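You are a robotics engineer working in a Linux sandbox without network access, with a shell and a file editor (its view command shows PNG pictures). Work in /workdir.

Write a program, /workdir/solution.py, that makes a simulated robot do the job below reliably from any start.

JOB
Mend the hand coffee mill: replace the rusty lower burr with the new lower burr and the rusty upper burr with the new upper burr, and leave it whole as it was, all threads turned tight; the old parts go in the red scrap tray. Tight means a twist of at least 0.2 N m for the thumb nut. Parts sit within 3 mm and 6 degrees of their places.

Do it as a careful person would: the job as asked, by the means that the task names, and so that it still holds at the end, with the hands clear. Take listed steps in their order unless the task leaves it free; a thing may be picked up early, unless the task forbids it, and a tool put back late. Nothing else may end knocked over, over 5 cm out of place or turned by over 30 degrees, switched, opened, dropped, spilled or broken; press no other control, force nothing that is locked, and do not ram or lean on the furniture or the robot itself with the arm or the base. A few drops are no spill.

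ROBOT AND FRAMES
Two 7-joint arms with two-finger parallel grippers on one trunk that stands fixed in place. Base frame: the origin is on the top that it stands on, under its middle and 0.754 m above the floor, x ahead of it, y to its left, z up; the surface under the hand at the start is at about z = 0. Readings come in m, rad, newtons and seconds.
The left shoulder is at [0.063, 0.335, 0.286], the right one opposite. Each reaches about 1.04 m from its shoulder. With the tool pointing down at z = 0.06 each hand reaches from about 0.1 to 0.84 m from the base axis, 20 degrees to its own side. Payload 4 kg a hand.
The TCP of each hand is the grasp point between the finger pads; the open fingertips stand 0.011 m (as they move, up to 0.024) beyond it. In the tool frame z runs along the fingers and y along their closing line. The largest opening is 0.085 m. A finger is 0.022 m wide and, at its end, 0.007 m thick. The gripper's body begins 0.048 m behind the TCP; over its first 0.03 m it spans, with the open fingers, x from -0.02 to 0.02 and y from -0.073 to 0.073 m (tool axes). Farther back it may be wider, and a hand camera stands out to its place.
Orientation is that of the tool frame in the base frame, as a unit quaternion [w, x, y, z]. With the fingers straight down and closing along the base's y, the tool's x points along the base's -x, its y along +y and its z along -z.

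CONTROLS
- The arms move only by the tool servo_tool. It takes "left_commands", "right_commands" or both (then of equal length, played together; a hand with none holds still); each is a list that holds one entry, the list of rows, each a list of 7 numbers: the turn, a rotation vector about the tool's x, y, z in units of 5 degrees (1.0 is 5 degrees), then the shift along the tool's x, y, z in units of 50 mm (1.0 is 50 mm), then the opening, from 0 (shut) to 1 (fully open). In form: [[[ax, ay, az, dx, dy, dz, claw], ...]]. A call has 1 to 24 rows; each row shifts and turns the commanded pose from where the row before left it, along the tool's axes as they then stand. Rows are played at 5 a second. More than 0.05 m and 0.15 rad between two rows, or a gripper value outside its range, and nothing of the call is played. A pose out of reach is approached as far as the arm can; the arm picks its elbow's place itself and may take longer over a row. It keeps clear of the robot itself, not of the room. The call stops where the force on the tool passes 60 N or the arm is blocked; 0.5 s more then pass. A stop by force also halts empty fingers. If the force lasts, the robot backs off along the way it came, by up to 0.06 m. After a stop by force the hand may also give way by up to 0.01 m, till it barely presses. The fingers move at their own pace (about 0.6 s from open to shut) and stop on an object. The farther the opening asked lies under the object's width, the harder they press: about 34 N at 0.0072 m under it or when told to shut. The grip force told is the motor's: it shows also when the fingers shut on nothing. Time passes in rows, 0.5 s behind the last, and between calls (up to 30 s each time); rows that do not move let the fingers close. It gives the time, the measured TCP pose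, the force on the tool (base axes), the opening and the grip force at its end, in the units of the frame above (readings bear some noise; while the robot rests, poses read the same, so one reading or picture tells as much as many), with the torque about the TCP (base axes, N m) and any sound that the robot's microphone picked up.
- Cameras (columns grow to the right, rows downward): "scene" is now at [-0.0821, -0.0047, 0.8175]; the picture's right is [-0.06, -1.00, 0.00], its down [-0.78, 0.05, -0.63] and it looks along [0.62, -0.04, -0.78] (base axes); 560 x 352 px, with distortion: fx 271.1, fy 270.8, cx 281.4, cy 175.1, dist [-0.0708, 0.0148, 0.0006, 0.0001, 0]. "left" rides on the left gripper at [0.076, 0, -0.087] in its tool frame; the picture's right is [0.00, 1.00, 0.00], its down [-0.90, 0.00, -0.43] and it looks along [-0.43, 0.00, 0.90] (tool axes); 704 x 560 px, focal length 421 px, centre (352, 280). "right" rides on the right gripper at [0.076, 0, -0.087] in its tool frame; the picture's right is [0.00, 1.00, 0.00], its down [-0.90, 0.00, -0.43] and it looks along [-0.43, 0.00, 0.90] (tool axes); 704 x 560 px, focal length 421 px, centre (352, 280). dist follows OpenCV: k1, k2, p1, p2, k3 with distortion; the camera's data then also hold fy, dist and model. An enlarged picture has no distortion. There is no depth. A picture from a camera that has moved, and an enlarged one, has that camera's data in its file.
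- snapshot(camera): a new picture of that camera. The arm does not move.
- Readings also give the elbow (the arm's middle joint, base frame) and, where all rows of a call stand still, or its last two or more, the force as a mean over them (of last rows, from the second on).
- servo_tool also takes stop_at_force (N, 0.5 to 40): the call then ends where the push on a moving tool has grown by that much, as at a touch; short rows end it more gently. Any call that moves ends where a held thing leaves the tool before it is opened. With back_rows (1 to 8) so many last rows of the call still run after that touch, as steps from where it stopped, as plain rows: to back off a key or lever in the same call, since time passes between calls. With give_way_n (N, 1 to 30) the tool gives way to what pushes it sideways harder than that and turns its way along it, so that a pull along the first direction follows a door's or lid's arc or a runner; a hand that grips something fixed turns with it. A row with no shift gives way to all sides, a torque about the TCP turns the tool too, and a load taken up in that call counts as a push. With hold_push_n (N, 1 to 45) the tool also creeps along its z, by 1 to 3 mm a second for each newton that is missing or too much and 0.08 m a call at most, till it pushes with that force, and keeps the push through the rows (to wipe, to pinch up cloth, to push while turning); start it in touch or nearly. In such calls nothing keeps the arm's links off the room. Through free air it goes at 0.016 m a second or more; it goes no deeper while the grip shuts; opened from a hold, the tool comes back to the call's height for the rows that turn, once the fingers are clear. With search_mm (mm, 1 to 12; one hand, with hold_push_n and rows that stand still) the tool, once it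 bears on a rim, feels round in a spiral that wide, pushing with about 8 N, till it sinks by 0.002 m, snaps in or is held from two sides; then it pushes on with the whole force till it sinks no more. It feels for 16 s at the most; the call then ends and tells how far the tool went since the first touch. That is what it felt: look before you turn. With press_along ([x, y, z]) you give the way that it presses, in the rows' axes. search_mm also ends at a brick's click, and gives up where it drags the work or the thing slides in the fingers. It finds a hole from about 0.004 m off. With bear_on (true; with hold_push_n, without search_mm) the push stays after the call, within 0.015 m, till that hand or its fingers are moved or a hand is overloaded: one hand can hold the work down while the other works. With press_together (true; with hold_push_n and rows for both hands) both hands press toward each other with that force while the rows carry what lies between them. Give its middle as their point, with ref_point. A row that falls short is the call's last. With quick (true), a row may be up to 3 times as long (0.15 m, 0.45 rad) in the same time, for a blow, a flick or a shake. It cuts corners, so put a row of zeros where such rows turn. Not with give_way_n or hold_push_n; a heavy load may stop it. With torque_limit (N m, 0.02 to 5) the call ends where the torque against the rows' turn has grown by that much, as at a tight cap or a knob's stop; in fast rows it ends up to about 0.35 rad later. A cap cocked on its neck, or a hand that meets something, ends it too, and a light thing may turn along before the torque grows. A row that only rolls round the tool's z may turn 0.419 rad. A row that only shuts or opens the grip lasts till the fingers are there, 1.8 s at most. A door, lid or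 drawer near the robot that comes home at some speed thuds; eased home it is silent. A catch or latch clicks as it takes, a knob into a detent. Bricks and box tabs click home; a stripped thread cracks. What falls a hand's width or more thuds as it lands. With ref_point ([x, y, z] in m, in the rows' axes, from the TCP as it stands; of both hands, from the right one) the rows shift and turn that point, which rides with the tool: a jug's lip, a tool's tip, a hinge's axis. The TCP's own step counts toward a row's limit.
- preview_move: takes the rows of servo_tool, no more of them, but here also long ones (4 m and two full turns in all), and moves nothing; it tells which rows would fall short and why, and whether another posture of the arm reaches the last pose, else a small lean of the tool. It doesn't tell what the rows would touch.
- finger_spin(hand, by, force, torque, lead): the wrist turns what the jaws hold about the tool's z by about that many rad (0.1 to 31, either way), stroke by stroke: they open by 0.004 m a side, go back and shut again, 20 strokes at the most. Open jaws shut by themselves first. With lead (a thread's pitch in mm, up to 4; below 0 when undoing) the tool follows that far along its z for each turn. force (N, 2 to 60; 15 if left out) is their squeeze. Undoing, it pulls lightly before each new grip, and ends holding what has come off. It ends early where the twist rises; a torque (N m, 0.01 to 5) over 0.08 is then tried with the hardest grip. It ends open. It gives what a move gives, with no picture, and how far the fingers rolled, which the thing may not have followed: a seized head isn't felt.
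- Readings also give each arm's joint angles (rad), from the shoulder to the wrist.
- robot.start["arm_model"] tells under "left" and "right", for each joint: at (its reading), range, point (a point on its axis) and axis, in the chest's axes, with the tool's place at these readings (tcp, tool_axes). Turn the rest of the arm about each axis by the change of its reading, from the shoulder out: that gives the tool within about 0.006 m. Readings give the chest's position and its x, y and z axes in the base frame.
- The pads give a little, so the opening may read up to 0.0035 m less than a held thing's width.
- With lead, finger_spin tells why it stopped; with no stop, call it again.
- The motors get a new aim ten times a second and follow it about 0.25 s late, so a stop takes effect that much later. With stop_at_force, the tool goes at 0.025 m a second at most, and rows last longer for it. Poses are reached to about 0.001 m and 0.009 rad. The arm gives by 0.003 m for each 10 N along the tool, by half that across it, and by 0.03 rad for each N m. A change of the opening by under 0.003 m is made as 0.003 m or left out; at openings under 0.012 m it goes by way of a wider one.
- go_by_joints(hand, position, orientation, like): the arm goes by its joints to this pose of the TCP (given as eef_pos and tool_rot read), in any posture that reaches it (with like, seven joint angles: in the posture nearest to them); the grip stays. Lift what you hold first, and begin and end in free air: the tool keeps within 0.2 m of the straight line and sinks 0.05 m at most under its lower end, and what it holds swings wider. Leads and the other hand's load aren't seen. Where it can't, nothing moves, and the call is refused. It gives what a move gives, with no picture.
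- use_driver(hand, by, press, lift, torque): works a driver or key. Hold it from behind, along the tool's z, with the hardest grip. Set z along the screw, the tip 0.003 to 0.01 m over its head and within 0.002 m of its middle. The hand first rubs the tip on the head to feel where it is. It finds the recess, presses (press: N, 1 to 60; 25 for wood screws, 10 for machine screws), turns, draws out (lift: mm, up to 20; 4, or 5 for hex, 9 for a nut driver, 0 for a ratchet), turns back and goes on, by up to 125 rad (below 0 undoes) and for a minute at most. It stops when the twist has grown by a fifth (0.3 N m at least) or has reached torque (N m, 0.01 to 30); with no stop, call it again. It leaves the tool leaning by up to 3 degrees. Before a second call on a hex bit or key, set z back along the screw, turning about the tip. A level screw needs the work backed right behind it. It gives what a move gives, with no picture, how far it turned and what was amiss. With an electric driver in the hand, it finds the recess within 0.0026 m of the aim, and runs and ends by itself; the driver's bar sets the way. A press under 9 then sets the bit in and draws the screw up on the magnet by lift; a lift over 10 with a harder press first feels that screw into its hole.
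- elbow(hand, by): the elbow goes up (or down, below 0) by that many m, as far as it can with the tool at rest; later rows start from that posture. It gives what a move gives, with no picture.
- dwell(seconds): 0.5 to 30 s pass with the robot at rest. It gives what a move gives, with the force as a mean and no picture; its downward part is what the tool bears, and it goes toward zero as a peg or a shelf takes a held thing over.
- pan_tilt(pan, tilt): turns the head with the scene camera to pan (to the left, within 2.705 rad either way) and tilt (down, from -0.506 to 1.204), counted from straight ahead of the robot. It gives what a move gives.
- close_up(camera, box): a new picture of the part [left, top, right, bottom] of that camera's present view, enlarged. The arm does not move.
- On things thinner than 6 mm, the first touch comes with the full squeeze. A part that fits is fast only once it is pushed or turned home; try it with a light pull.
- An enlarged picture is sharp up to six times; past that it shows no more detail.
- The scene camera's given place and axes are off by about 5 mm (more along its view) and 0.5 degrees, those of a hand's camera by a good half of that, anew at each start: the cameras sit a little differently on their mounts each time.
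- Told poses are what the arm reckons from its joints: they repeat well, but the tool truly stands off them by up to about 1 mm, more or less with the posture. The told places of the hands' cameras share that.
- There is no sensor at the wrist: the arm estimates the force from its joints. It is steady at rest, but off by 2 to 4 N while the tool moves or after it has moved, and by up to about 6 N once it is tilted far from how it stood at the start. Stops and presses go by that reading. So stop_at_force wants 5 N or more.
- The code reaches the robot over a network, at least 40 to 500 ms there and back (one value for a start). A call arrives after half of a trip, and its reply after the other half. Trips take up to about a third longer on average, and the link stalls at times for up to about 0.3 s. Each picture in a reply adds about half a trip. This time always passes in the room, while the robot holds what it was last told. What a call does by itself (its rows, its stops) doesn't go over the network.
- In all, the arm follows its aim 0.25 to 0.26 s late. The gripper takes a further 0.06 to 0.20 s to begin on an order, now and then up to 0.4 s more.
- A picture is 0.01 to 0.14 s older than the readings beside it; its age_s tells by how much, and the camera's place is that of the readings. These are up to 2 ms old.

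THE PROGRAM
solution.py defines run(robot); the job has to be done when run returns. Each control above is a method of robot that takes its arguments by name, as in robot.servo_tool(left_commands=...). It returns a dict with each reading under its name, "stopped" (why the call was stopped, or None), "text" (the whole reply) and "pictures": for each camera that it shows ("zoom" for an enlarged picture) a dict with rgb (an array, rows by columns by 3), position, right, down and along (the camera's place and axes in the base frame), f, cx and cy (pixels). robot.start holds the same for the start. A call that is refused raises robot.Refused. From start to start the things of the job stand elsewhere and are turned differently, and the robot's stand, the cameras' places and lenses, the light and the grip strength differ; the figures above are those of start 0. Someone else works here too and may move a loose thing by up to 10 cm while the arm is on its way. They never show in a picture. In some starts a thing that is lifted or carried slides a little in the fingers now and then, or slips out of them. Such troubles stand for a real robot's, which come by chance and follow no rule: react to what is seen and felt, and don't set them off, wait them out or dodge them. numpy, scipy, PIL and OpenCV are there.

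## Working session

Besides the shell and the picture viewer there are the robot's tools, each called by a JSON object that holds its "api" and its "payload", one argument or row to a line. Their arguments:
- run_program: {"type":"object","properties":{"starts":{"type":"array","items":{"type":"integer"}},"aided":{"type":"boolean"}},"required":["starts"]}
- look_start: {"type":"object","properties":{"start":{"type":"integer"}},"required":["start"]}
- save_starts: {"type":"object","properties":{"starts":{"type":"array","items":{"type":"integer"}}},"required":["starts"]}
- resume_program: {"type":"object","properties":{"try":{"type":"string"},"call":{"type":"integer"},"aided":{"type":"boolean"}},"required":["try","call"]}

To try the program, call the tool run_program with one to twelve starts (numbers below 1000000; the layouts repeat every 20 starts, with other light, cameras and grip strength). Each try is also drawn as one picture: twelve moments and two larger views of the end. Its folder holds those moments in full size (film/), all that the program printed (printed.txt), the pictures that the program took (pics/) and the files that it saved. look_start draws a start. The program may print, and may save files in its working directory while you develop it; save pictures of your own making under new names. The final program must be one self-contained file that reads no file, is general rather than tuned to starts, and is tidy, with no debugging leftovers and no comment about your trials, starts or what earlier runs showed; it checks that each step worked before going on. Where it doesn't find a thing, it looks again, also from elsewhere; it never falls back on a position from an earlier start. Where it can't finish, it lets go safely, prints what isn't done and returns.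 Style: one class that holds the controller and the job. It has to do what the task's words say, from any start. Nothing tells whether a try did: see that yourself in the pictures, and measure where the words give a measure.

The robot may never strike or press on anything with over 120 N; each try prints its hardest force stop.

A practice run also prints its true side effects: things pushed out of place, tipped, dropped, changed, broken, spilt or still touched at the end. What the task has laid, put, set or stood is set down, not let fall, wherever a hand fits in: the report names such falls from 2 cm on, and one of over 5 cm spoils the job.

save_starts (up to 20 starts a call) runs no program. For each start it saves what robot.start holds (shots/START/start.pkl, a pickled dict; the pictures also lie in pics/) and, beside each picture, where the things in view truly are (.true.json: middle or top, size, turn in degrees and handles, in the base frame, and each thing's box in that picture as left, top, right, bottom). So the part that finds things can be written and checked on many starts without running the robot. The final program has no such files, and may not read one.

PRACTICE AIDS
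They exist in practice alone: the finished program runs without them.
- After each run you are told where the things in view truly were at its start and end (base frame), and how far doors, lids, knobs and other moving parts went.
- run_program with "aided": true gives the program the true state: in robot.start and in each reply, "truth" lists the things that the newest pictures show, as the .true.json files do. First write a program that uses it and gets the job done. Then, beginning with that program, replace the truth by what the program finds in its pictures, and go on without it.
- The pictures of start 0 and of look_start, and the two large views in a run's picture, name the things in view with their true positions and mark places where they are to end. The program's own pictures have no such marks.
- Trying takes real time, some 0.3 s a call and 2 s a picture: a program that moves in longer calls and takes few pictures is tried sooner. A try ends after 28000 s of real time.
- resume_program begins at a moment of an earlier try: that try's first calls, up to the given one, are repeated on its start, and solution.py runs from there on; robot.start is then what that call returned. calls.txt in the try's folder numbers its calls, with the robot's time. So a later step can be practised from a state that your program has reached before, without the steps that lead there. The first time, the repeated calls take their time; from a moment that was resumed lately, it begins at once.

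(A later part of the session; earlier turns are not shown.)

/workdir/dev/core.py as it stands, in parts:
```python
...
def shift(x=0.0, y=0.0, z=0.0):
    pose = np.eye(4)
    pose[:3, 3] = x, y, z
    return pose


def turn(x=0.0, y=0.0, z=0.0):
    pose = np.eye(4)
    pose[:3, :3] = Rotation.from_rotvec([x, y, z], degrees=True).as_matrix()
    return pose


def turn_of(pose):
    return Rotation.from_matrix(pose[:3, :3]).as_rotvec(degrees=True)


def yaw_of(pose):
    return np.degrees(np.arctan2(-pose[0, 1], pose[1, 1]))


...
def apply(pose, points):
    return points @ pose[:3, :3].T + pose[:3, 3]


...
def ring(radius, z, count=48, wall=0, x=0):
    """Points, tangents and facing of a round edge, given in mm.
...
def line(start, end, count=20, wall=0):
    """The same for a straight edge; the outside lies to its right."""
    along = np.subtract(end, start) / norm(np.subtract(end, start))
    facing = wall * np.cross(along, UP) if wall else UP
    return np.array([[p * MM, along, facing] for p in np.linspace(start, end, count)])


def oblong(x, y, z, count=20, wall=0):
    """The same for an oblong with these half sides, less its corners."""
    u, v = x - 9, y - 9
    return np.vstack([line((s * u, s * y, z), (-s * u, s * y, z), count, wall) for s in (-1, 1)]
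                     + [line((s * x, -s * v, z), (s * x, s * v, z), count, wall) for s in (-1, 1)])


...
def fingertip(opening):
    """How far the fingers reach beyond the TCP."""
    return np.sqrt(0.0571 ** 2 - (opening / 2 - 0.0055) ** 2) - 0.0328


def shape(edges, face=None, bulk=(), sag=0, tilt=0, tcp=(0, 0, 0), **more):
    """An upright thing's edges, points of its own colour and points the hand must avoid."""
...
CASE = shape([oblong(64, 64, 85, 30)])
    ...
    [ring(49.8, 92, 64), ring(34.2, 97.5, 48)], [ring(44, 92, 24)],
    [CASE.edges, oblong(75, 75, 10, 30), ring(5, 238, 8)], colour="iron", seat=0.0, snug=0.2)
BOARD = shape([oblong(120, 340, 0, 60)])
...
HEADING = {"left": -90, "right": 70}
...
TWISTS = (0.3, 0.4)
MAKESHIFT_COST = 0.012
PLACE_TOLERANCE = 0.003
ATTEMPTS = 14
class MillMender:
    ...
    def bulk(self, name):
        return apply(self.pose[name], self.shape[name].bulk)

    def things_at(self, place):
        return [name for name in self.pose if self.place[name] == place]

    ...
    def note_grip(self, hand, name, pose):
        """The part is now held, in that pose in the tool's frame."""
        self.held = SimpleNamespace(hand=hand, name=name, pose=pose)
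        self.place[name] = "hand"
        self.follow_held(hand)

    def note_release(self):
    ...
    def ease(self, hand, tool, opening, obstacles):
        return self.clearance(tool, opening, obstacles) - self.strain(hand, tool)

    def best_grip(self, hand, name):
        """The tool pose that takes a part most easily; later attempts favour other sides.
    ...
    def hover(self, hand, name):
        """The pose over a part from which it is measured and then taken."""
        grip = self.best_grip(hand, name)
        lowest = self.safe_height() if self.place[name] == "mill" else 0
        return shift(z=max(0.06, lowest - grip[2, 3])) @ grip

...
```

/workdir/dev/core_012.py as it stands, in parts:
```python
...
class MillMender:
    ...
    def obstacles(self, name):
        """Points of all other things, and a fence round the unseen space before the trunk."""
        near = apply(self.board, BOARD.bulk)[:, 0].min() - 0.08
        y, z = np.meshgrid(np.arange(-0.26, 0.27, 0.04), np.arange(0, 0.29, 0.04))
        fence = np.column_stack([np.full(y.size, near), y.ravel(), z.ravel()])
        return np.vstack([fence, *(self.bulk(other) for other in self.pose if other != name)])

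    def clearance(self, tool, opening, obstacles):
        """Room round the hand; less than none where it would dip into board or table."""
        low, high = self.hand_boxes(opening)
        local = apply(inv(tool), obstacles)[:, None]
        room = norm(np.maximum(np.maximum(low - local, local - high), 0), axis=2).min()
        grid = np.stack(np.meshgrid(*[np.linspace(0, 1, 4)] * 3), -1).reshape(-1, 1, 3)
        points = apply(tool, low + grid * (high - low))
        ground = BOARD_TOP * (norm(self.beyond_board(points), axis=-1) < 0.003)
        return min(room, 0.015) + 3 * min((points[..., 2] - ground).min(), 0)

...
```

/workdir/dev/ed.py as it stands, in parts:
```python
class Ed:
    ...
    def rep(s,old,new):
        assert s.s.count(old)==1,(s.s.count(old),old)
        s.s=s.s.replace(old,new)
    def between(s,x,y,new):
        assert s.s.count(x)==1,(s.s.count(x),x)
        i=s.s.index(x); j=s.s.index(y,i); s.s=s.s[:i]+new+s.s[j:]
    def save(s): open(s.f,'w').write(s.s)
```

```bash
cd /workdir; sed -n 760,1080p dev/core.py
```

```text
        if place == "mill":
            fits[1:] = [fit for fit in fits[1:] if fit[1] > 0.75]
        pose, support = max(fits, key=lambda fit: fit[1])
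        share = 0.1 if support > 0.6 else 0.3
        if support < 0.45 or (
                place == "bench" and not self.looks_like(view, name, kind, pose, share)):
            return False
        self.note(name, pose, "mill" if place == "mill" else "bench")
        return True

    def pick_out(self, view, name, within=np.inf):
        """Find a thing in a picture of the bench, among the patches that are nothing else."""
        kind = SHAPES[name]
        place = "mill" if name == self.landmark() else "bench"
        level = BOARD_TOP + (kind.seat if place == "mill" else 0)
        for guess in self.spots(view, kind, level)[:4]:
            near = norm((guess - self.pose.get(name, guess))[:2, 3]) < within
            if self.board is not None:
                near &= norm(self.beyond_board(guess[:3, 3])) < 0.1
            if near and self.recognise(view.hand, name, guess, place):
                return True
        return False

    def review(self, view):
        """Catch up with loose things in the picture that are no longer where they were."""
        for name in self.things_at("bench"):
            kind, pose = SHAPES[name], self.pose[name]
            visible = self.in_sight(view, apply(pose, kind.face)).mean() > 0.6
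            if visible and self.coloured(view, kind, pose) < 0.5:
                self.pick_out(view, name, within=0.14)

    def overviews(self, hand, *first):
        """Pictures of the bench from above, over one place after another."""
        side = SIDE[hand]
        for x, y, heading in (*first, (0.45, 0.12 * side, 0), (0.5, 0.42 * side, -90 * side),
                              (0.5, 0.1 * side, -90 * side), (0.62, 0.2 * side, 0)):
            self.look_at(hand, np.array([x, y, 0]), heading, 25, 0.52)
            yield self.snapshot(hand)

    def search(self, hand, *names):
        """Look over the bench till one of the things shows."""
        for view in self.overviews(hand):
            if any(self.pick_out(view, name) for name in names):
                return view
        raise RuntimeError(f"the {names[0]} is nowhere to be seen")

    def vacant(self, point):
        """Whether a loose part can be had there: on or near the board, and not in the mill."""
        return (self.off_axis(shift(*point)) > 0.08 and norm(self.beyond_board(point)) < 0.15
                and point[0] > self.fence())

    def how_it_lies(self, views, name, rests):
        """Note the way of lying that the pictures bear out best, if they bear out any.

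        Of two that look alike, it is the one nearer to how the part was last known to lie.
        """
        axis, found = (self.pose[name] @ self.shape[name].lying)[:3, 2], []
        for rest in rests:
            spin = 8.0 if len(rest.yaws) > 1 else 0.0
            for pose in self.spots(views[0], rest, BOARD_TOP / 2)[:max(3, len(rest.yaws))]:
                for slide, rise in ((0.012, 0.006), (0.003, 0.002)):
                    pose, support = self.fit(views, rest, pose, slide, rise, 4.0, spin)
                if (support > 0.47 and -0.003 < pose[2, 3] < 0.03 and self.vacant(pose[:3, 3])
                        and self.in_sight(views[0], apply(pose, rest.bulk)).mean() > 0.7
                        and self.looks_like(views[0], name, rest, pose)):
                    shown = len(self.showing(rest, (inv(pose) @ self.camera(views[1]))[:3, 3]))
                    merit = support - 0.42 + 0.03 * axis @ (pose @ rest.lying)[:3, 2]
                    found.append((merit * shown, rest, pose))
        if found:
            _, rest, pose = max(found, key=lambda item: item[0])
            self.shape[name] = rest if rest.lean else SHAPES[name]
            self.note(name, pose if rest.lean else pose @ rest.lying, "bench")
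        return bool(found)

    def examine(self, hand, name):
        """Find a part that may have fallen, and see from two sides which way up it lies."""
        part, last = SHAPES[name], self.bulk(name).mean(0)
        rests = [fallen(part, *rest) for rest in ((), *part.rests)]
        room = ring(1.5 * np.abs(rests[0].bulk).max() / MM, 20)[:, 0]
        for view in self.overviews(hand, (*last[:2], HEADING[hand])):
            spots = [p[:3, 3] for rest in rests for p in self.spots(view, rest, BOARD_TOP / 2)]
            known = [self.pose[other][:3, 3] for other in self.pose if other not in (name, "tray")]
            for spot in sorted(filter(self.vacant, spots), key=lambda spot: norm(spot - last)):
                if norm(known - spot, axis=1).min() < 0.025 or len(known) > len(self.pose) + 3:
                    continue
                known.append(spot)
                views = []
                for tilt in (25, 55):
                    self.look_at(hand, spot, HEADING[hand], tilt, 0.48)
                    views.append(self.close_up(hand, spot + room))
                if self.how_it_lies(views, name, rests):
                    return
        self.shape[name] = part
        self.note(name, self.seat(name) @ turn(z=yaw_of(self.pose[name])), "mill")
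        raise RuntimeError(f"the {name} is not on the bench; it may have fallen onto the shaft")

    def find(self, hand, name, lookout):
        """Measure a thing from the lookout, which moves with it; search if it is not there."""
        for _ in range(4):
            if name in self.pose:
                before = self.pose[name].copy()
                self.travel(hand, lookout())
                if self.recognise(hand, name, before, self.place[name]):
                    if norm((self.pose[name] - before)[:3, 3]) < 0.008:
                        return
                    continue
                if self.pick_out(self.snapshot(hand), name):
                    continue
            self.search(hand, name, *([self.landmark()] if self.place[name] == "mill" else []))
        raise RuntimeError(f"the {name} could not be measured")

    def calibrate(self, hand, attitudes):
        """Learn how the camera sits on the hand by measuring the hopper from several sides."""
        slopes, places = [], []
        for heading, tilt in attitudes:
            self.find(hand, "hopper", lambda: self.viewpoint(
                hand, self.bulk("hopper").mean(0), heading, tilt, 0.2 + 0.0007 * tilt))
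            view = self.last_view
            pose, _ = self.fit([view], HOPPER, self.pose["hopper"], rise=0.01)
            rim = apply(pose, HOPPER.face).mean(0)
            axes, ray = view.told[:3, :3], apply(inv(view.told), rim)
            slopes.append(np.column_stack([
                -axes, axes @ np.cross(np.eye(3), np.radians(ray)), np.eye(3)[:, :2]]))
            places.append(rim - (BOARD_TOP + HOPPER.seat + HOPPER.face[0, 2]) * UP)
        doubt = np.array([0.003] * 3 + [0.3] * 3 + [10.0] * 2)
        system = np.vstack([*slopes, np.diag(0.0005 / doubt)])
        error = np.linalg.lstsq(system, np.concatenate([*places, np.zeros(8)]), rcond=None)[0]
        self.camera_error[hand] = shift(*error[:3]) @ turn(*error[3:6])
        self.note_axis(error[6:])
        self.pose["hopper"] = self.seat("hopper")

    def best_turned(self, views, kind, pose, yaws, slide):
        """The best fit of a shape whose yaw is not known."""
        fits = [self.fit(views, kind, pose @ turn(z=yaw), slide, spin=5.0) for yaw in yaws]
        pose, support = max(fits, key=lambda fit: fit[1])
        if support < 0.3:
            raise RuntimeError("the mill and its board could not be made out")
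        return pose

    def top_view(self, hand):
        """A picture of the mill from straight above."""
        seat = self.seat("crank")
        self.travel(hand, self.viewpoint(hand, seat[:3, 3], HEADING[hand], 25, 0.26))
        return self.close_up(hand, apply(seat, ring(60, 12)[:, 0]))

    def measure_crank(self, hand):
        """The yaw of the crank under the thumb nut."""
        seat, view = self.seat("crank"), self.top_view(hand)
        yaw = yaw_of(self.best_turned([view], CRANK_ARM, seat, range(0, 360, 3), 0.0007))
        self.pose["crank"] = seat @ turn(z=yaw)
        return yaw

    def survey(self):
        """Find the mill, calibrate both cameras on it, and find all else on the bench."""
        views = []
        for hand, attitudes in (
                ("right", ((-70, 0), (160, 0), (45, 0), (70, 50))),
                ("left", ((0, 50), (30, 0), (-90, 0), (-90, 50)))):
            self.stand_by(OTHER[hand])
            views.append(self.search(hand, "hopper"))
            self.calibrate(hand, attitudes)
        self.height_doubt = 0.0008
        self.board = self.best_turned(views, BOARD, self.seat("base"), range(-20, 21, 5), 0.03)
        case = self.best_turned(views, CASE, self.seat("base"), range(-45, 45, 5), 0.003)
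        self.pose["base"] = self.seat("base") @ turn(z=yaw_of(case))
        self.search("left", "tray")
        self.stand_by("left")
        self.crank_yaw = self.measure_crank("right")
        for name in ("new lower burr", "new upper burr"):
            self.search("right", name)
        return True

    # -------------------------------------------------------------- planning

    def obstacles(self, name):
        """Points of all other things, of the space under the mill's overhangs, which a hand
        cannot enter from above, and of a fence round the unseen space before the trunk."""
        fence = [(self.fence(), y, 0.28) for y in np.arange(-0.26, 0.27, 0.04)]
        tall = np.vstack([fence, *(self.bulk(part)[::4] for part in self.things_at("mill"))])
        return np.vstack([*(tall * (1, 1, k) for k in np.arange(0.1, 1.05, 0.1)),
                          *(self.bulk(other)[::2] for other in self.pose if other != name)])

    def clearance(self, tool, opening, obstacles):
        """Room round the hand; less than none where it would cut into a thing, board or table."""
        low, high = self.hand_boxes(opening)
        x, y, z = apply(inv(tool), obstacles).T[:, None] - (low + high).T[:, :, None] / 2
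        u, v, w = (high - low).T[:, :, None] / 2
        room = np.maximum(np.maximum(abs(x) - u, abs(y) - v), abs(z) - w).min()
        grid = np.stack(np.meshgrid(*[np.linspace(0, 1, 4)] * 3), -1).reshape(-1, 1, 3)
        points = apply(tool, low + grid * (high - low))
        ground = BOARD_TOP * (norm(self.beyond_board(points), axis=-1) < 0.003)
        return min(room, 0.015) + 3 * min((points[..., 2] - ground).min(), 0)

    def cramped(self, hand, tool):
        obstacles = self.obstacles(self.held and self.held.name)
        return self.clearance(tool, self.opening[hand], obstacles) < 0.005

    def strain(self, hand, tool):
        """How far a pose is beyond what the arm reaches with ease."""
        wrist = self.from_shoulder(hand, apply(tool, -WRIST_TO_TCP * UP))
        span = np.clip(norm(wrist), 0.28, 0.7)
        droop = np.arccos((span ** 2 + FOREARM ** 2 - UPPER_ARM ** 2) / (2 * span * FOREARM))
        hinge = np.cross(UP, wrist)
        forearm = Rotation.from_rotvec(droop * hinge / norm(hinge)).apply(wrist / norm(wrist))
        x, y, z = forearm @ tool[:3, :3]
        bend, roll = np.arctan2(np.hypot(x, y), z), abs(np.arctan2(y, x))
        return abs(norm(wrist) - span) + 0.1 * max(0, bend - 1.9, roll - 2.88)

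    def ease(self, hand, tool, opening, obstacles):
        return self.clearance(tool, opening, obstacles) - self.strain(hand, tool)

    def best_grip(self, hand, name):
        """The tool pose that takes a part most easily; later attempts favour other sides.

        For a part that lies hemmed in it can be a makeshift: tilted or turned about.
        """
        kind, pose = self.shape[name], self.pose[name]
        favoured = HEADING[hand] * min(1, 1.6 - 0.3 * self.attempt)
        if len(kind.yaws) > 1:
            grips = [(pose @ kind.grip, 0), (pose @ kind.grip @ turn(z=180), MAKESHIFT_COST)]
        else:
            grips = [(pose @ turn(z=yaw - yaw_of(pose)) @ kind.grip, 0.00002 * abs(yaw - favoured))
                     for yaw in (HEADING[hand], *range(-180, 180, 10))]
        if self.place[name] == "mill":
            return grips[0][0]
        pinch = shift(z=fingertip(kind.width) - 0.007)
        grips += [(shift(z=0.002) @ grip @ pinch @ turn(y=tilt) @ inv(pinch), cost + MAKESHIFT_COST)
                  for grip, cost in grips for tilt in (-25, 25)]
        obstacles = self.obstacles(name)
        merits = [self.ease(hand, grip, kind.opening, obstacles) - cost for grip, cost in grips]
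        return grips[np.argmax(merits)][0]

    def hover(self, hand, name):
        """The pose over a part from which it is measured and then taken."""
        grip = self.best_grip(hand, name)
        lowest = self.safe_height() if self.place[name] == "mill" else 0
        return shift(z=max(0.06, lowest - grip[2, 3])) @ grip

    def destination(self, hand, name, goal):
        """The pose in which the held part is to be put down."""
        kind = self.shape[name]
        upright = turn(z=self.crank_yaw + CRANK_DRAG if kind is CRANK else HEADING[hand])
        if goal == "mill":
            return self.seat(name) @ upright @ turn(y=kind.sag)
        if goal == "tray":
            tray = self.pose["tray"]
            tray = tray @ turn(z=180 * (abs(wrap(yaw_of(tray) - HEADING[hand])) > 90))
            taken = sum((inv(tray) @ self.pose[part])[0, 3] for part in self.things_at("tray"))
            return tray @ shift(-0.034 if taken > 0 else 0.034, 0, TRAY_FLOOR + 0.006) @ turn(y=13)
        yaws = range(0, 360, 45) if self.upset else [0]
        return self.free_spot(hand, name, [upright @ turn(z=yaw) for yaw in yaws])

    def free_spot(self, hand, name, attitudes):
        """A pose on the board where the held part and all loose ones are easy to take."""
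        kind, obstacles = self.shape[name], self.obstacles(name)
        plan = cKDTree(obstacles[:, :2])
        wish = self.pose["base"][:3, 3] + (-0.08, kind.aside * SIDE[hand], 0)
        grips = [(self.best_grip(hand, other), SHAPES[other].opening)
                 for other in self.things_at("bench") if other != "tray"]
        filled = [Delaunay(self.bulk(other)[:, :2]) for other in self.pose if other != name]
        spots = [shift(*wish + (x, y, 0))
                 for x in np.arange(-0.04, 0.19, 0.02) for y in np.arange(-0.16, 0.17, 0.02)]
        spots = [s for s in spots if all(area.find_simplex(s[:2, 3]) < 0 for area in filled)]

        def room(pose):
            outline = apply(pose, kind.bulk)
            return (min(plan.query(outline[:, :2])[0].min(), 0.022)
                    - 2 * norm(self.beyond_board(outline, 0.008), axis=1).max()
                    - 0.05 * norm(pose[:3, 3] - wish))

        def merit(pose):
            return (room(pose) + sum(self.clearance(*grip, apply(pose, kind.bulk)) for grip in grips)
                    + min(self.ease(hand, tool, kind.opening, obstacles[::3])
                          for tool in (self.carrying(pose), pose @ kind.grip)))
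        roomy = [pose for turned in attitudes
                 for pose in sorted((spot @ turned for spot in spots), key=room)[-40:]]
        return max(roomy, key=merit)

    def carrying(self, pose):
        """The tool pose that brings the held part into that pose."""
        return pose @ inv(self.held.pose)

    def stand_off(self, pose):
        """The pose from which the camera sees a destination past the held part."""
        tool = self.carrying(pose @ shift(-SHAPES[self.held.name].back))
        return shift(z=self.safe_height() - tool[2, 3]) @ tool

    # -------------------------------------------------------------- handling

    def close_in(self, hand, name):
        """Bring the open fingers down round a part."""
        grip = self.best_grip(hand, name)
        drop = (self.hover(hand, name) - grip)[2, 3] - 0.015
        self.travel(hand, shift(z=drop) @ grip)
        self.feel(hand, (grip - self.aim[hand])[2, 3], [drop - 0.008])
        if (self.tool(hand) - grip)[2, 3] > 0.004:
            raise RuntimeError(f"the fingers met something above the {name}")
        return grip

    def grip(self, hand, name):
        self.fingers(hand, 0.0)
        if abs(self.width(hand) - self.shape[name].width) > 0.0036:
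            raise RuntimeError(f"the fingers did not close on the {name}")

    def take(self, hand, name):
        """Grip and lift a part. A toppled one is to be put down a quarter turn nearer upright,
        one in a makeshift grip as it lay, but where there is more room."""
        kind, part = self.shape[name], SHAPES[name]
        grip = self.close_in(hand, name)
        hold = inv(grip) @ self.pose[name]
        if len(kind.yaws) == 1:
            hold = hold @ turn(z=yaw_of(inv(kind.grip @ hold)))
        if self.place[name] == "mill":
            self.home.setdefault(name, self.pose[name][:2, 3].copy())
        if self.place[name] == "mill" and name == "thumb nut":
            self.unscrew(hand)
            grip = self.tool(hand)
        else:
            self.grip(hand, name)
        if norm(turn_of(kind.grip @ hold)) > 10:
            self.upset = True
```

```bash
cd /workdir; sed -n 1080,1400p dev/core.py; cat dev/tail.py; cat dev/mk.sh dev/ed.py dev/lg.sh
```

```text
            self.upset = True
        elif kind.lean > 90:
            self.shape[name] = fallen(part, part.midway, *part.rests[0][1:])
        else:
            self.shape[name] = part
        x, _, z = (inv(self.tool(hand)) @ grip)[:3, 3]
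        self.note_grip(hand, name, shift(x, 0, z) @ hold @ kind.lying @ inv(self.shape[name].lying))
        self.lift(hand)

    def lift(self, hand):
        """Raise the held part off the bench, or up and off the shaft."""
        name = self.held.name
        on_shaft = self.off_axis(self.pose[name]) < ON_SHAFT
        rise = (SHAFT_TOP + 0.008 if on_shaft else BOARD_TOP + 0.03) - self.pose[name][2, 3]
        if rise > 0 and not self.feel(hand, rise, force=16):
            self.let_go(hand)
            raise RuntimeError(f"the {name} caught on something")

    def let_go(self, hand, room=None):
        kind = self.shape[self.held.name]
        self.note_release()
        self.fingers(hand, self.width(hand) + (room or kind.opening - kind.width))

    def measure_hold(self, hand):
        """See how the part really sits in the fingers; tell whether that is about as it was."""
        name = self.held.name
        kind, before = self.shape[name], self.bulk(name)
        view = self.close_up(hand, before)
        view.load = None
        for doubts in ((0.002, 0.001, 1.5), (0.008, 0.008, 10.0)):
            pose, support = self.fit([view], kind, self.pose[name], *doubts)
            if support > 0.55:
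                self.held.pose = inv(view.tool) @ pose
                self.pose[name] = pose
                return norm(self.bulk(name) - before, axis=1).max() < 0.006
        return False

    def lower(self, hand, level, ledges=()):
        """Lower the held part until it bears; give how far it stays above the level."""
        name = self.held.name
        height = self.pose[name][2, 3]
        self.feel(hand, level - 0.003 - height, [z - height for z in (level, *ledges)], force=6)
        return self.pose[name][2, 3] - level

    def set_down(self, hand, pose, room=None):
        self.travel(hand, shift(z=0.05) @ self.carrying(pose))
        if self.lower(hand, pose[2, 3]) > (0.02 if self.upset else 0.004):
            raise RuntimeError(f"something is in the way of the {self.held.name}")
        self.let_go(hand, room)
        self.move(hand, shift(z=0.04) @ self.aim[hand])

    def thread_on(self, hand, pose):
        """Lower the held part over the shaft onto its seat, feeling for the way where it catches.

        Just before the fit gets close, the arm's sideways error is made up for.
        """
        name = self.held.name
        self.travel(hand, shift(z=SHAFT_TOP + 0.014 - pose[2, 3]) @ self.carrying(pose))
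        entry = SHAFT_TOP + 0.005 if SHAPES[name].snug else pose[2, 3] + 0.014
        if self.feel(hand, entry - self.pose[name][2, 3]):
            self.move(hand, shift(*(pose - self.pose[name])[:2, 3], -0.001) @ self.aim[hand])
        ledges = SHAFT_TOP, SHAFT_SHOULDER, pose[2, 3] + 0.008
        for catches in range(5):
            if self.lower(hand, pose[2, 3], ledges) < 0.004:
                self.let_go(hand)
                return
            if catches:
                down = self.aim[hand][:3, :3].T @ -UP
                self.play(hand, [self.aim[hand]] * 3,
                          hold_push_n=6, search_mm=4, press_along=down.tolist())
                self.aim[hand] = self.tool(hand)
            else:
                self.measure_hold(hand)
        raise RuntimeError(f"the {name} did not go onto its seat")

    def put(self, hand, name, goal):
        def lookout():
            return self.stand_off(self.destination(hand, name, goal))
        if goal == "bench":
            self.travel(hand, self.raised(hand, lookout()))
            self.review(self.snapshot(hand))
        else:
            self.find(hand, "tray" if goal == "tray" else self.landmark(), lookout)
        if not self.measure_hold(hand) and goal == "mill" and self.attempt < ATTEMPTS / 2:
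            raise RuntimeError(f"the {name} has shifted in the fingers")
        pose = self.destination(hand, name, goal)
        if goal == "mill":
            self.thread_on(hand, pose)
        else:
            self.set_down(hand, pose, room=0.005 if goal == "tray" else None)

    # --------------------------------------------------------- the thumb nut

    def stroke(self, hand, start, end, **options):
        """Take a new grip on the nut at one heading and turn it to the other."""
        self.fingers(hand, NUT.opening)
        self.roll(hand, self.heading(hand, self.aim[hand]) - start)
        self.grip(hand, "thumb nut")
        free = self.roll(hand, start - end, THREAD_PITCH, **options)
        self.nut_gap += THREAD_PITCH * (self.heading(hand, self.tool(hand)) - start) / 360
        self.nut_gap = float(np.clip(self.nut_gap, 0, THREAD_LENGTH))
        return free

    def unscrew(self, hand):
        """Undo the nut until a light pull lifts it."""
        for _ in range(12):
            self.stroke(hand, *STROKE)
            before = self.aim[hand]
            if self.nut_gap == THREAD_LENGTH:
                if self.feel(hand, 0.006, [0.003]):
                    return
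                self.move(hand, before)
        raise RuntimeError("the thumb nut does not come off")

    def bears(self, hand, twist):
        """Turn the nut on slowly and let go; tell whether it bore that twist."""
        self.reading = self.robot.finger_spin(
            hand=hand, by=1.5, force=30, torque=twist, lead=THREAD_PITCH / MM)
        self.aim[hand], self.opening[hand] = self.tool(hand), NUT.opening
        return "torque asked for" in self.reading["text"]

    def tighten(self, hand):
        """Run the nut down its thread in long strokes and turn it tight."""
        self.close_in(hand, "thumb nut")
        for _ in range(10):
            stopped = not self.stroke(hand, *STROKE[::-1], torque_limit=0.3)
            if (stopped or not self.nut_gap) and all(self.bears(hand, twist) for twist in TWISTS):
                return
        raise RuntimeError("the thumb nut does not get tight")

    def nut_in_hopper(self, hand):
        """On which side of the shaft the thumb nut hides the hopper's dark throat, if it does."""
        self.opening[hand] = NUT.opening
        view = self.top_view(hand)
        rings = np.array([*(ring(r, 38, 120) for r in (8, 10, 12, 14)), ring(43.5, 54, 120, 1)])
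        pixels = self.project(view, apply(self.seat("hopper"), rings[:, :, 0]))
        *throat, rim = np.exp(self.sample(view.image, pixels)) @ (1, 0, -1)
        brass = np.mean(throat, axis=0) / np.median(rim)
        x, y, _ = np.clip(brass - np.median(brass) - 0.1, 0, 0.2) @ rings[-1, :, 2]
        if np.median(brass) < 0.7 and np.hypot(x, y) > 0.7:
            return np.degrees(np.arctan2(y, x))
        return None

    def fish_out(self, hand):
        """Tell whether the hopper is seen empty; else take the thumb nut from it to the bench."""
        name, self.upset = "thumb nut", True
        if not self.held:
            side = self.nut_in_hopper(hand)
            if side is None:
                return True
            for jostled in ("housing", "hopper"):
                self.home[jostled] = self.seat(jostled)[:2, 3]
            backward = abs(wrap(side - self.bearing(hand, self.aim[hand]))) > 90
            grip = (self.seat("hopper") @ turn(z=side) @ shift(0.004 + self.attempt % 2 * 0.008)
                    @ shift(z=0.042) @ attitude(180 * backward, 0))
            self.opening[hand] = NUT.width + 0.005
            self.travel(hand, shift(z=0.08) @ grip)
            self.feel(hand, -0.08, [0.06, 0.07, 0.08], force=6)
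            self.fingers(hand, 0.0)
            if self.width(hand) < 0.013:
                raise RuntimeError(f"the fingers did not close on the {name}")
            self.shape[name] = fallen(NUT, 90, (0, 0, 9), 28, 2, 0)
            self.note_grip(hand, name, inv(self.shape[name].grip))
            self.lift(hand)
        self.put(hand, name, "bench")
        return False

    # --------------------------------------------------------------- the job

    def misfit(self, name):
        """How far the middle of a part is from its place on the mill, in tolerances."""
        yaw, middle = (self.crank_yaw, CRANK_MIDDLE) if name == "crank" else (0, np.zeros(3))
        miss = apply(self.pose[name], middle) - apply(self.seat(name) @ turn(z=yaw), middle)
        return norm(miss[:2]) / PLACE_TOLERANCE

    def back_off(self, hand):
        """After a mishap, take the hand straight up from whatever it was doing."""
        if self.held:
            self.lift(hand)
            return
        if self.opening[hand] == 0:
            self.fingers(hand, self.width(hand) + 0.01)
        if self.aim[hand][2, 3] < self.safe_height():
            self.feel(hand, 0.04, force=16)

    def bring(self, hand, name, goal):
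        """Tell whether a part is seen on the mill, in the tray or on the bench; else take it there."""
        if not self.held:
            self.stand_by(OTHER[hand])
            if self.upset and (self.place[name] != "mill" or self.attempt % 3 == 2):
                self.examine(hand, name)
            self.upset = self.shape[name] is not SHAPES[name]
            self.opening[hand] = self.shape[name].opening
            if not self.upset:
                self.find(hand, name, lambda: self.hover(hand, name))
                strictness = min(0.9, 0.35 + 0.15 * self.attempt)
                if self.place[name] == goal and (goal != "mill" or self.misfit(name) < strictness):
                    return True
            self.take(hand, name)
        self.put(hand, name, "bench" if self.upset else goal)
        return False

    def fasten(self, hand, name):
        """Tighten the thumb nut, and see how far that has dragged the crank along."""
        if not self.bring(hand, name, "mill"):
            return False
        self.tighten(hand)
        self.measure_crank(hand)
        return True

    def withdraw(self):
        """Put down what is still held and take the hands clear."""
        if self.held:
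            self.put(self.held.hand, self.held.name, "bench")
        for hand in (self.busy, OTHER[self.busy]):
            self.stand_by(hand)
        return True

    def persist(self, action, *details):
        """Repeat an action until it tells that it is done, backing off after each mishap.

        Gives "done", "failed", or "nut in hopper" if that stands in the action's way.
        """
        for self.attempt in range(ATTEMPTS):
            try:
                if self.mishap:
                    self.mishap = False
                    self.back_off(self.busy)
                    astray = "thumb nut" in details and not self.held
                    if astray and self.nut_in_hopper(self.busy) is not None:
                        return "nut in hopper"
                if action(*details):
                    return "done"
            except (RuntimeError, self.robot.Refused) as error:
                self.mishap = self.upset = True
                print(f"Mishap: {error}.")
        return "failed"

    def mend(self):
        moves = [(f"bring the {name} to the {goal}", self.bring, hand, name, goal)
                 for hand, name, goal in STEPS]
        nut_off, crank_off, hopper_off = moves[:3]
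        fishing = ("get the thumb nut out of the hopper", self.fish_out, "right")
        fastening = ("tighten the thumb nut", self.fasten, "right", "thumb nut")
        rebuilding = [hopper_off, *moves[-4:], fastening]
        plan = [("find the mill and the new burrs", self.survey), *moves, fastening]
        setbacks = 0
        while plan and setbacks < 4:
            outcome = self.persist(*plan[0][1:])
            if outcome == "failed":
                break
            if outcome == "nut in hopper":
                plan = [crank_off, fishing, nut_off, *max(plan, rebuilding, key=len)]
            elif plan == [fastening] and self.misfit("hopper") > 1:
                plan = [nut_off, crank_off, *rebuilding]
            elif plan == [fastening] and self.misfit("crank") > 0.8:
                plan = [nut_off, *rebuilding[-3:]]
            else:
                del plan[0]
                continue
            setbacks += 1
        undone = [step[0] for step in plan]
        if self.persist(self.withdraw) != "done":
            undone.append("take the hands clear")
        print(f"Not done: {'; '.join(undone)}." if undone else "The mill is mended.")


def run(robot):
    MillMender(robot).mend()


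# ======================= development logging =======================
import time as _time, traceback as _tb, pickle as _pk, sys as _sys
np.set_printoptions(precision=1, suppress=True, linewidth=250)


_print, _log = print, open("log.txt", "w")


def print(*a):
    _print(*a, file=_log, flush=True)
    if not str(a[0]).startswith((" ", "STEP", "CALIB")):
        _print(" ".join(map(str, a))[-260:])


class Proxy:
    def __init__(s, r):
        s.r, s.start, s.Refused, s.n, s.truth, s.t0 = r, r.start, r.Refused, 0, {}, _time.time()

    def __getattr__(s, k):
        def call(**kw):
            o = getattr(s.r, k)(**kw); s.n += 1
            if k in ("snapshot", "close_up"):
                s.truth = {t["name"]: t for t in o.get("truth") or []}
            if k == "dwell":
                print(f"  [{s.n}] dwell F", o["right_contact_force"], "T", o["right_wrist_torque"])
            return o
        return call


TRUE = {"base": "coffee mill base", "housing": "burr housing", "hopper": "bean hopper", "crank": "mill crank", "tray": "red scrap tray"}


def P(p):
    return f"{p[:3, 3] * 1000} lean {lean_of(p):.1f} yaw {yaw_of(p):.1f}"


class Dev(MillMender):
    def true(s, name):
        t = s.robot.truth.get(TRUE.get(name, name)) or next((v for k, v in s.robot.truth.items() if name in k), None)
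        return f" TRUE {t.get('centre')} {t.get('foot_top_z')} yaw {t.get('yaw')} tilt {t.get('tilt')}" if t else ""

    def play(s, hand, poses, **o):
        try:
            return super().play(hand, poses, **o)
        finally:
            s.log(hand, poses[-1])

    def swing(s, hand, goal):
        try:
            return super().swing(hand, goal)
        finally:
            s.log(hand, goal)

    def log(s, hand, goal):
        l, t = s.reading, s.tool(hand)
        f = _sys._getframe(2)
        print(f"  [{s.robot.n}] t{l.get('time')} rt{int(_time.time() - s.robot.t0)} {hand[0]} {f.f_back.f_code.co_name}.{f.f_code.co_name}", t[:3, 3] * 1000, f"h{s.heading(hand, t):.1f}", "e", (t - goal)[:3, 3] * 1000,
              turn_of(t @ inv(goal)), "F", l[hand + "_contact_force"], "Tz", l[hand + "_wrist_torque"][2], "w", l[hand + "_gripper_width"], "j", np.array(l[hand + "_joint angles"]), "el", np.array(l[hand + "_elbow"]) * 100,
              [x[:150] for x in l["text"].split("\n") if not x.startswith(("left_", "right_", "chest", "head", "time", "left j", "right j"))] or "")

    def view_of(s, hand, picture):
        v = super().view_of(hand, picture)
        v.n = s.robot.n
        VIEWS[v.n] = {k: x for k, x in vars(v).items() if k != "image"}
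        VIEWS[v.n]["truth"] = s.robot.truth
        return v

    def fit(s, views, kind, guess, *a, **k):
        pose, sup = super().fit(views, kind, guess, *a, **k)
        if kind.hulls:
            s.cands.append((round(sup, 2), kind.lean, round(yaw_of(pose))))
            return pose, sup
        name = next((n for n, x in SHAPES.items() if x is kind), "board")
        FITS.append(([v.n for v in views], name, guess.copy(), a, k, pose.copy(), sup, dict(s.camera_error), views[0].load is None))
        if name != "board":
            extra = f" col {s.coloured(views[0], kind, pose):.2f}" + (f" teeth {s.teeth(views[0], pose @ shift(z=0.012)):.4f}" if "burr" in name else "")
            print(f" FIT [{views[0].n}] {name} sup {sup:.2f}{extra} {P(pose)} moved {(pose - guess)[:3, 3] * 1000}" + s.true(name))
        return pose, sup

    cands = []

    def how_it_lies(s, views, name, rests):
        s.cands = []
        t = _time.process_time()
        r = super().how_it_lies(views, name, rests)
        best = {}
        for c in sorted(s.cands):
            best[c[1]] = c
        LIES.append(([v.n for v in views], name, dict(s.camera_error)))
        print(f"LIES [{views[0].n}] {name} {r} {s.shape[name].lean} {P(s.pose[name])} {list(best.values())} cpu {_time.process_time() - t:.0f}" + s.true(name))
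        return r

    def abuse(s, hand, name, mode, rng):
        """Test rig: pick a part off the bench and let it go tilted."""
        part = SHAPES[name]
        s.stand_by(OTHER[hand])
        pinch = {"thumb nut": ((0, 0, 14), 28, 5.5), "hopper": ((0, -42.8, 52), 4.5, 5), "housing": ((0, 0, 71), 54, 11)}.get(name, ((0, 0, 17.5), 55, 11))
        if mode == "flip" and name not in ("crank", "hopper"):
            s.shape[name], s.upset = fallen(part, *part.rests[-1]), True
            for _ in range(2):
                s.opening[hand] = s.shape[name].opening
                s.take(hand, name)
                s.put(hand, name, "bench")
            print("DROPPED", name, "mirrored")
            return
        if name == "crank":
            drop = turn(x=rng.choice([-50, 50])) @ attitude(0, 0)
        elif mode == "flip" or name == "thumb nut":
            s.shape[name] = fallen(part, 0, *pinch)
            drop = attitude(0, 100 if mode == "flip" else 48)
        else:
            drop = attitude(0, 55 if name == "hopper" else -39)
        s.opening[hand] = s.shape[name].opening
        s.take(hand, name)
        at = s.bulk(name).mean(0)
        obstacles = s.obstacles(name)
        for _ in range(500):
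            tool = turn(z=rng.uniform(-180, 180)) @ drop
            pts = apply(tool @ s.held.pose, np.vstack(part.pieces))
            tool = shift(*at[:2] - pts.mean(0)[:2] + rng.uniform(-0.03, 0.03, 2), BOARD_TOP + 0.003 - pts[:, 2].min()) @ tool
            while s.clearance(tool, s.width(hand) + 0.02, np.array([[5.0, 5, 5]])) < 0.0149:
                tool = shift(z=0.005) @ tool
            if mode == "flip":
                tool = shift(z=0.03) @ tool
            pts = apply(tool @ s.held.pose, np.vstack(part.pieces))
            if s.ease(hand, tool, 0.06, obstacles) > 0.0145 and cKDTree(obstacles[:, :2]).query(pts[:, :2])[0].min() > 0.012:
                break
        else:
            print("NO DROP POSE")
            return
        s.travel(hand, tool)
        s.let_go(hand, 0.02)
        print("DROPPED", name, mode, P(tool))

    def torture(s, skip=0):
        rng = np.random.default_rng(int(s.robot.start["pictures"]["scene"]["rgb"].sum()))
        s.persist(s.survey)
        for hand, name in [step[:2] for step in STEPS[:4]] + [("right", str(rng.choice(["new lower burr", "new upper burr"])))]:
            if not s.persist(s.bring, hand, name, "bench"):
                return
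            try:
                s.abuse(hand, name, str(rng.choice(["side", "flip"], p=[0.3, 0.7] if "burr" in name else [0.55, 0.45])), rng)
            except (RuntimeError, s.robot.Refused) as error:
                print("ABUSE FAILED", error)
                s.shape[name] = SHAPES[name]
            s.mishap = s.upset = True
            print("RECOVERED", name, s.persist(s.bring, hand, name, "bench"), s.true(name))
            if s.held or s.upset:
                return

    def rig(s, hand, name, goal, action):
        try:
            action()
        except (RuntimeError, s.robot.Refused) as error:
            print("ABUSE FAILED", error)
        s.mishap = s.upset = True
        print("RECOVERED", name, s.persist(s.bring, hand, name, goal), s.true(name))

    def torture2(s):
        rng = np.random.default_rng(int(s.robot.start["pictures"]["scene"]["rgb"].sum()))
        s.persist(s.survey)

        def makeshift():
            globals().update(MAKESHIFT_COST=-0.001)
            s.attempt = int(rng.integers(0, 8))
            try:
                s.find(hand, name, lambda: s.hover(hand, name))
                s.take(hand, name)
            finally:
                globals().update(MAKESHIFT_COST=0.012)
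            print("MAKESHIFT", name, s.upset, P(s.tool(hand)))

        def by_mill():
            s.take(hand, name)
            a = rng.uniform(-0.04, 0.04)
            s.set_down(hand, shift(*s.pose["base"][:3, 3] + (a, -0.102, 0)) @ turn(z=-90))

        def invert():
            s.abuse(hand, name, "side", rng)
            s.back_off(hand)
            s.examine(hand, name)
            kind = s.shape[name]
            if kind.lean != 80:
                return
            side = 90 if kind.lying[1, 0] > 0 else -90
            s.shape[name], s.upset = fallen(CRANK, 80, (-83, 0, 32), 26, 6.5, 45, side), True
            s.opening[hand] = 0.04
            s.take(hand, name)
            s.shape[name] = fallen(CRANK, 175, (-83, 0, 32), 26, 6.5, -50, side)
            s.held.pose = s.held.pose @ inv(s.shape[name].lying)
            s.put(hand, name, "bench")

        def cock():
            s.fingers(hand, 0.004)
            a = rng.uniform(0, 6.3)
            s.travel(hand, shift(*s.seat(name)[:3, 3] + (0.044 * np.cos(a), 0.044 * np.sin(a), 0.09)) @ attitude(-90, 0))
            s.feel(hand, -0.026, force=5)

        hand, name = "right", "thumb nut"
        s.persist(s.bring, hand, name, "bench")
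        s.rig(hand, name, "bench", by_mill)
        s.rig(hand, name, "bench", lambda: s.take(hand, name))
        s.rig(hand, name, "bench", makeshift)
        name = "crank"
        s.persist(s.bring, hand, name, "bench")
        s.rig(hand, name, "bench", makeshift)
        s.rig(hand, name, "bench", invert)
        hand, name = "left", "hopper"
        s.persist(s.bring, hand, name, "mill")
        s.rig(hand, name, "mill", cock)
        s.persist(s.bring, hand, name, "bench")
        s.rig(hand, name, "bench", makeshift)
        hand, name = "right", "new lower burr"
        s.persist(s.bring, hand, name, "bench")
        s.rig(hand, name, "bench", makeshift)
        s.rig(hand, name, "bench", lambda: s.abuse(hand, name, "flip", rng))

    def fishing(s):
        rng = np.random.default_rng(int(s.robot.start["pictures"]["scene"]["rgb"].sum()))
        s.persist(s.survey)
        hand, name = "right", "thumb nut"
        s.top_view(hand)
        s.opening[hand] = NUT.opening
        s.persist(s.bring, hand, name, "bench")
        print("NUT", -1, s.top_view(hand).n, "none")
        s.take(hand, name)
        axis = s.pose["base"][:2, 3]
        for k in range(6):
            try:
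                if s.held:
                    a, r = rng.uniform(0, 6.3), rng.uniform(0.008, 0.036)
                    s.travel(hand, shift(*axis + r * np.array([np.cos(a), np.sin(a)]), 0.31) @ attitude(s.heading(hand, s.aim[hand]), 0))
                    s.held = None
                    s.fingers(hand, 0.042)
                s.opening[hand] = 0.042
                v = s.top_view(hand)
                t = s.robot.truth.get(name)
                print("NUT", k, v.n, s.true(name))
                if not t or t["centre"][2] < 0.15 or t["centre"][2] > 0.215:
                    if t and t["centre"][2] > 0.215:
                        s.place[name], s.pose[name], s.shape[name] = "mill", s.seat(name), NUT
                        s.find(hand, name, lambda: s.hover(hand, name))
                        s.take(hand, name)
                        continue
                    s.place[name], s.shape[name] = "bench", NUT
                    s.pose[name] = shift(*(t["centre"][:2] if t else axis), BOARD_TOP)
                    s.upset = True
                    if not s.persist(s.bring, hand, name, "bench"):
                        return
                    s.take(hand, name)
                    continue
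                if s.place["crank"] == "mill":
                    s.place[name], s.pose[name] = "hopper", s.seat("hopper")
                    s.persist(s.bring, hand, "crank", "bench")
                    continue
                d = np.array(t["centre"][:2]) - axis
                side = np.degrees(np.arctan2(d[1], d[0])) + rng.uniform(-8, 8)
                s.fish_out(hand, side, *FISH)
                s.snapshot(hand)
                print("FISHED", round(side), s.width(hand), s.true(name))
            except (RuntimeError, s.robot.Refused) as error:
                print("Mishap", error)
                s.back_off(hand)
                s.top_view(hand)
                print("LEFT", s.true(name), s.true("hopper"))

    drops = ()

    def put(s, hand, name, goal):
        if (name, goal) in s.drops and not s.upset:
            s.drops.remove((name, goal))
            rng = np.random.default_rng(int(s.robot.start["pictures"]["scene"]["rgb"].sum()) + len(s.drops))
            a, r = rng.uniform(*s.sector[hand]), rng.uniform(*s.reach)
            pose = shift(*s.seat(name)[:2, 3] + r * np.array([np.cos(a), np.sin(a)]), SHAFT_TOP + 0.025) @ turn(z=s.crank_yaw if name == "crank" else HEADING[hand])
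            s.travel(hand, s.carrying(pose))
            s.let_go(hand)
            s.snapshot(hand)
            print("DROPPED", name, goal, round(r * 1000), round(np.degrees(a)), s.true(name))
            raise RuntimeError("rig drop")
        return super().put(hand, name, goal)

    def nut_in_hopper(s, hand):
        r = super().nut_in_hopper(hand)
        print("NUT", s.attempt, s.last_view.n, r and round(r), s.true("thumb nut"))
        return r

    def best_turned(s, views, kind, *a):
        n = len(FITS); p = super().best_turned(views, kind, *a)
        print(" TURNED", FITS[-1][1], P(p), sorted({(round(f[6], 2), round(yaw_of(f[5]))) for f in FITS[n:]})[::-1][:5])
        return p

    def calibrate(s, hand, *a):
        super().calibrate(hand, *a)
        e = s.camera_error[hand]
        print("CALIB", hand, e[:3, 3] * 1000, np.round(turn_of(e), 2).tolist(), "mill", P(s.pose["base"]), s.true("hopper"))

    def bears(s, hand, twist):
        r = super().bears(hand, twist)
        text = [x[:70] for x in s.reading["text"].split("\n") if x.startswith(("fingers", "stopped"))]
        if "truth" in s.robot.start:
            s.snapshot(hand)
        print("TWIST", twist, r, text, "gap", round(s.nut_gap * 1000, 2), [(s.robot.truth.get(k) or {}).get("yaw") for k in ("thumb nut", "mill crank")])
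        return r

    def misfit(s, name):
        r = super().misfit(name)
        print(" MISFIT", name, round(r, 2), "axis", P(s.pose["base"]))
        return r

    def persist(s, action, *a):
        print("STEP", action.__name__, a, "call", s.robot.n, "cpu", round(_time.process_time()))
        STATES[s.robot.n] = _pk.dumps({k: v for k, v in vars(s).items() if k not in ("robot", "reading", "first_view", "last_view", "shape")})
        return super().persist(action, *a)


FISH = ()
VIEWS, FITS, STATES, LIES = {}, [], {}, []


def run(robot):
    m = Dev(Proxy(robot))
    try:
        MODE
    except Exception:
        print("ABORT", _tb.format_exc())
    STATES["lies"] = LIES
    _pk.dump((VIEWS, FITS, STATES), open("log.pkl", "wb"))
#!/bin/bash
# mk.sh 'statement'
cd /workdir; python3 - "$1" <<'X'
import sys
open('solution.py','w').write(open('dev/core.py').read()+open('dev/tail.py').read().replace('MODE',sys.argv[1]))
X
python3 -m py_compile solution.py; python3 -m pyflakes dev/core.py 2>/dev/null
class Ed:
    def __init__(s,f='/workdir/dev/core.py'): s.f=f; s.s=open(f).read()
    def rep(s,old,new):
        assert s.s.count(old)==1,(s.s.count(old),old)
        s.s=s.s.replace(old,new)
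    def between(s,x,y,new):
        assert s.s.count(x)==1,(s.s.count(x),x)
        i=s.s.index(x); j=s.s.index(y,i); s.s=s.s[:i]+new+s.s[j:]
    def save(s): open(s.f,'w').write(s.s)
#!/bin/bash
# lg.sh run from to : compact log between call numbers
python3 - "$@" <<'X'
import sys,re
a,b=int(sys.argv[2]),int(sys.argv[3]); n=0
for l in open(f'/workdir/runs/{sys.argv[1]}/log.txt'):
    m=re.search(r'\[(\d+)\]',l)
    if m: n=int(m.group(1))
    if a<=n<=b:
        l=re.sub(r' j \[.*?\] el \[.*?\]','',l); l=re.sub(r' rt\d+','',l); l=re.sub(r' +',' ',l).replace('[ ','[').replace(', ',',')
        l=re.sub(r'stopped in row (\d+) \(\w+ hand\): ',r'STOP\1 ',l); l=re.sub(r'; the commanded.*','',l).replace('the force on the tool changed by as much as was asked','force')
        print(l.strip()[:230])
X
```

```bash
cd /workdir/dev; cp core.py core_023.py; cat > e.py <<'X'
from ed import Ed
e=Ed()
e.rep('''    [CASE.edges, oblong(75, 75, 10, 30), ring(5, 238, 8)], colour="iron", seat=0.0, snug=0.2)''',
'''    [CASE.edges, oblong(75, 75, 10, 30), ring(5, 238, 8),
     *(line((-r, -s * r, z), (r, s * r, z)) for r, z in ((64, 85), (75, 10)) for s in (-1, 1))],
    colour="iron", seat=0.0, snug=0.2)''')
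e.rep('''MAKESHIFT_COST = 0.012
''','''MAKESHIFT_TILTS = (-50, -25, 25, 50, 75)
MAKESHIFT_COST = 0.012
MISHAP_COST = 0.007
AMPLE_ROOM = 0.015
''')
e.rep('''        self.mishap = False
        self.upset = False
''','''        self.mishap = False
        self.mishap_tools = []
        self.upset = False
''')
e.rep('''*(self.bulk(part)[::4] for part in self.things_at("mill"))])''','''*(self.bulk(part) for part in self.things_at("mill"))])''')
e.rep('''*(self.bulk(other)[::2] for other in self.pose if other != name)])''','''*(self.bulk(other) for other in self.pose if other != name)])''')
e.between('''        x, y, z = apply(inv(tool), obstacles).T[:, None]''','''        grid = np.stack(''','''        local = apply(inv(tool), obstacles)
        near = ((local > low.min(0) - AMPLE_ROOM) & (local < high.max(0) + AMPLE_ROOM)).all(1)
        local = local[near, None]
        room = np.maximum(low - local, local - high).max(2).min(initial=AMPLE_ROOM)
''')
e.rep("return min(room, 0.015) + 3 *","return room + 3 *")
e.between('''    def best_grip(self, hand, name):''','''    def hover(self''','''    def best_grip(self, hand, name):
        """The tool pose that takes a part most easily, shunning attitudes that have just failed.

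        For a part that lies hemmed in it can be a makeshift: tilted or turned about.
        """
        kind, pose, usual = self.shape[name], self.pose[name], HEADING[hand]
        if len(kind.yaws) > 1:
            grips = [(pose @ kind.grip, 0), (pose @ kind.grip @ turn(z=180), MAKESHIFT_COST)]
        else:
            grips = [(pose @ turn(z=yaw - yaw_of(pose)) @ kind.grip, 2e-5 * abs(yaw - usual))
                     for yaw in (usual, *range(-180, 180, 10))]
        if self.place[name] == "mill":
            return grips[0][0]
        pinch = shift(z=fingertip(kind.width) - 0.007)
        grips += [(shift(z=0.002) @ grip @ pinch @ turn(y=tilt) @ inv(pinch),
                   MAKESHIFT_COST + 0.2 * cost + 2e-5 * abs(tilt))
                  for grip, cost in grips for tilt in MAKESHIFT_TILTS]
        obstacles = self.obstacles(name)

        def merit(grip, cost):
            likeness = [1 - norm(turn_of(inv(tool) @ grip)) / 45 for tool in self.mishap_tools]
            return (self.ease(hand, grip, kind.opening, obstacles) - cost
                    - MISHAP_COST * np.maximum(likeness, 0).sum())
        return max(grips, key=lambda item: merit(*item))[0]

''')
e.rep("kind.opening, obstacles[::3])","kind.opening, obstacles)")
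e.rep('''        self.place[name] = "hand"
''','''        self.place[name] = "hand"
        self.mishap_tools = []
''')
e.rep('''        for self.attempt in range(ATTEMPTS):
''','''        self.mishap_tools = []
        for self.attempt in range(ATTEMPTS):
''')
e.rep('''                self.mishap = self.upset = True
''','''                self.mishap = self.upset = True
                self.mishap_tools.append(self.aim[self.busy])
''')
e.save()
X
python3 e.py; cat off.py; ls ../runs | tail -30
```

```text
import sys,json,pickle,time
sys.path.insert(0,'/workdir/dev')
from core import *
import core
from rect import load
np.set_printoptions(precision=2,suppress=True,linewidth=200)
class Fake:
    start=pickle.load(open('/workdir/shots/0/start.pkl','rb'))
    class Refused(Exception): pass
m=MillMender(Fake())
MOUNT={}
for h in SIDE:
    v=m.view_of(h,Fake.start['pictures'][h]); MOUNT[h]=inv(v.tool)@v.told
def V(f,h,w=0.085):
    c=load(f) if isinstance(f,str) else f
    v=m.view_of(h,c); v.tool=v.told@inv(MOUNT[h]); v.opening=w; v.rgb=c['rgb']; return v
def draw(v,items,txt=''):
    im=(255*(v.rgb/255)**0.7).astype(np.uint8)[:,:,::-1].copy()
    for kind,pose in items:
        P=apply(pose,kind.edges[:,0]); F=kind.edges[:,2]@pose[:3,:3].T
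        ok=m.in_sight(v,P)&(((m.camera(v)[:3,3]-P)*F).sum(1)>0.005)
        for p in m.project(v,P[ok]): cv2.circle(im,(int(p[0]*8),int(p[1]*8)),14,(0,255,0),-1,cv2.LINE_AA,3)
    cv2.putText(im,txt,(5,25),0,0.8,(0,0,255),2)
    return im
def sheet(ims,n,sc,out='/tmp/a.png'):
    ims=[cv2.resize(i,(int(704*sc),int(560*sc)),interpolation=cv2.INTER_AREA) for i in ims]
    ims+=[ims[0]*0]*(-len(ims)%n)
    cv2.imwrite(out,np.vstack([np.hstack(ims[i:i+n]) for i in range(0,len(ims),n)]))
import glob,os
class Run:
    def __init__(s,d):
        s.d='/workdir/runs/'+d; s.views,s.fits,s.states=pickle.load(open(s.d+'/log.pkl','rb'))
        fs=sorted(f[:-4] for f in glob.glob(s.d+'/pics/*.png') if not os.path.basename(f).startswith('000'))
        s.file=dict(zip(sorted(k for k in s.views if k),fs))
    def view(s,n):
        c=load(s.file[n]); v=m.view_of('left',c); vars(v).update(s.views[n]); v.rgb=c['rgb']
        f=[f for f in s.fits if max(f[0])>=n]; m.camera_error=dict((f[0] if f else s.fits[-1])[7])
        return v
    def show(s,ns,n=5,sc=0.55):
        ims=[]
        for k in ns:
            v=s.view(k); F=[f for f in s.fits if f[0]==[k]]
            if F:
                f=max(F,key=lambda f:f[6])
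                if f[8]: v.load=None
                ims.append(draw(v,[(SHAPES.get(f[1],CRANK),f[5])],f'{k} {f[1]} {f[6]:.2f}'))
            else: ims.append(draw(v,[],str(k)))
        sheet(ims,n,sc); return ims
019_start73
019_start76
020_start0
020_start1
020_start2
020_start4
020_start6
021_start4
022_start0
022_start1
022_start10
022_start11
022_start12
022_start13
022_start2
022_start3
022_start5
022_start7
022_start8
022_start9
023_start0
023_start1
023_start10
023_start11
023_start12
023_start14
023_start2
023_start58
023_start8
023_start9
```

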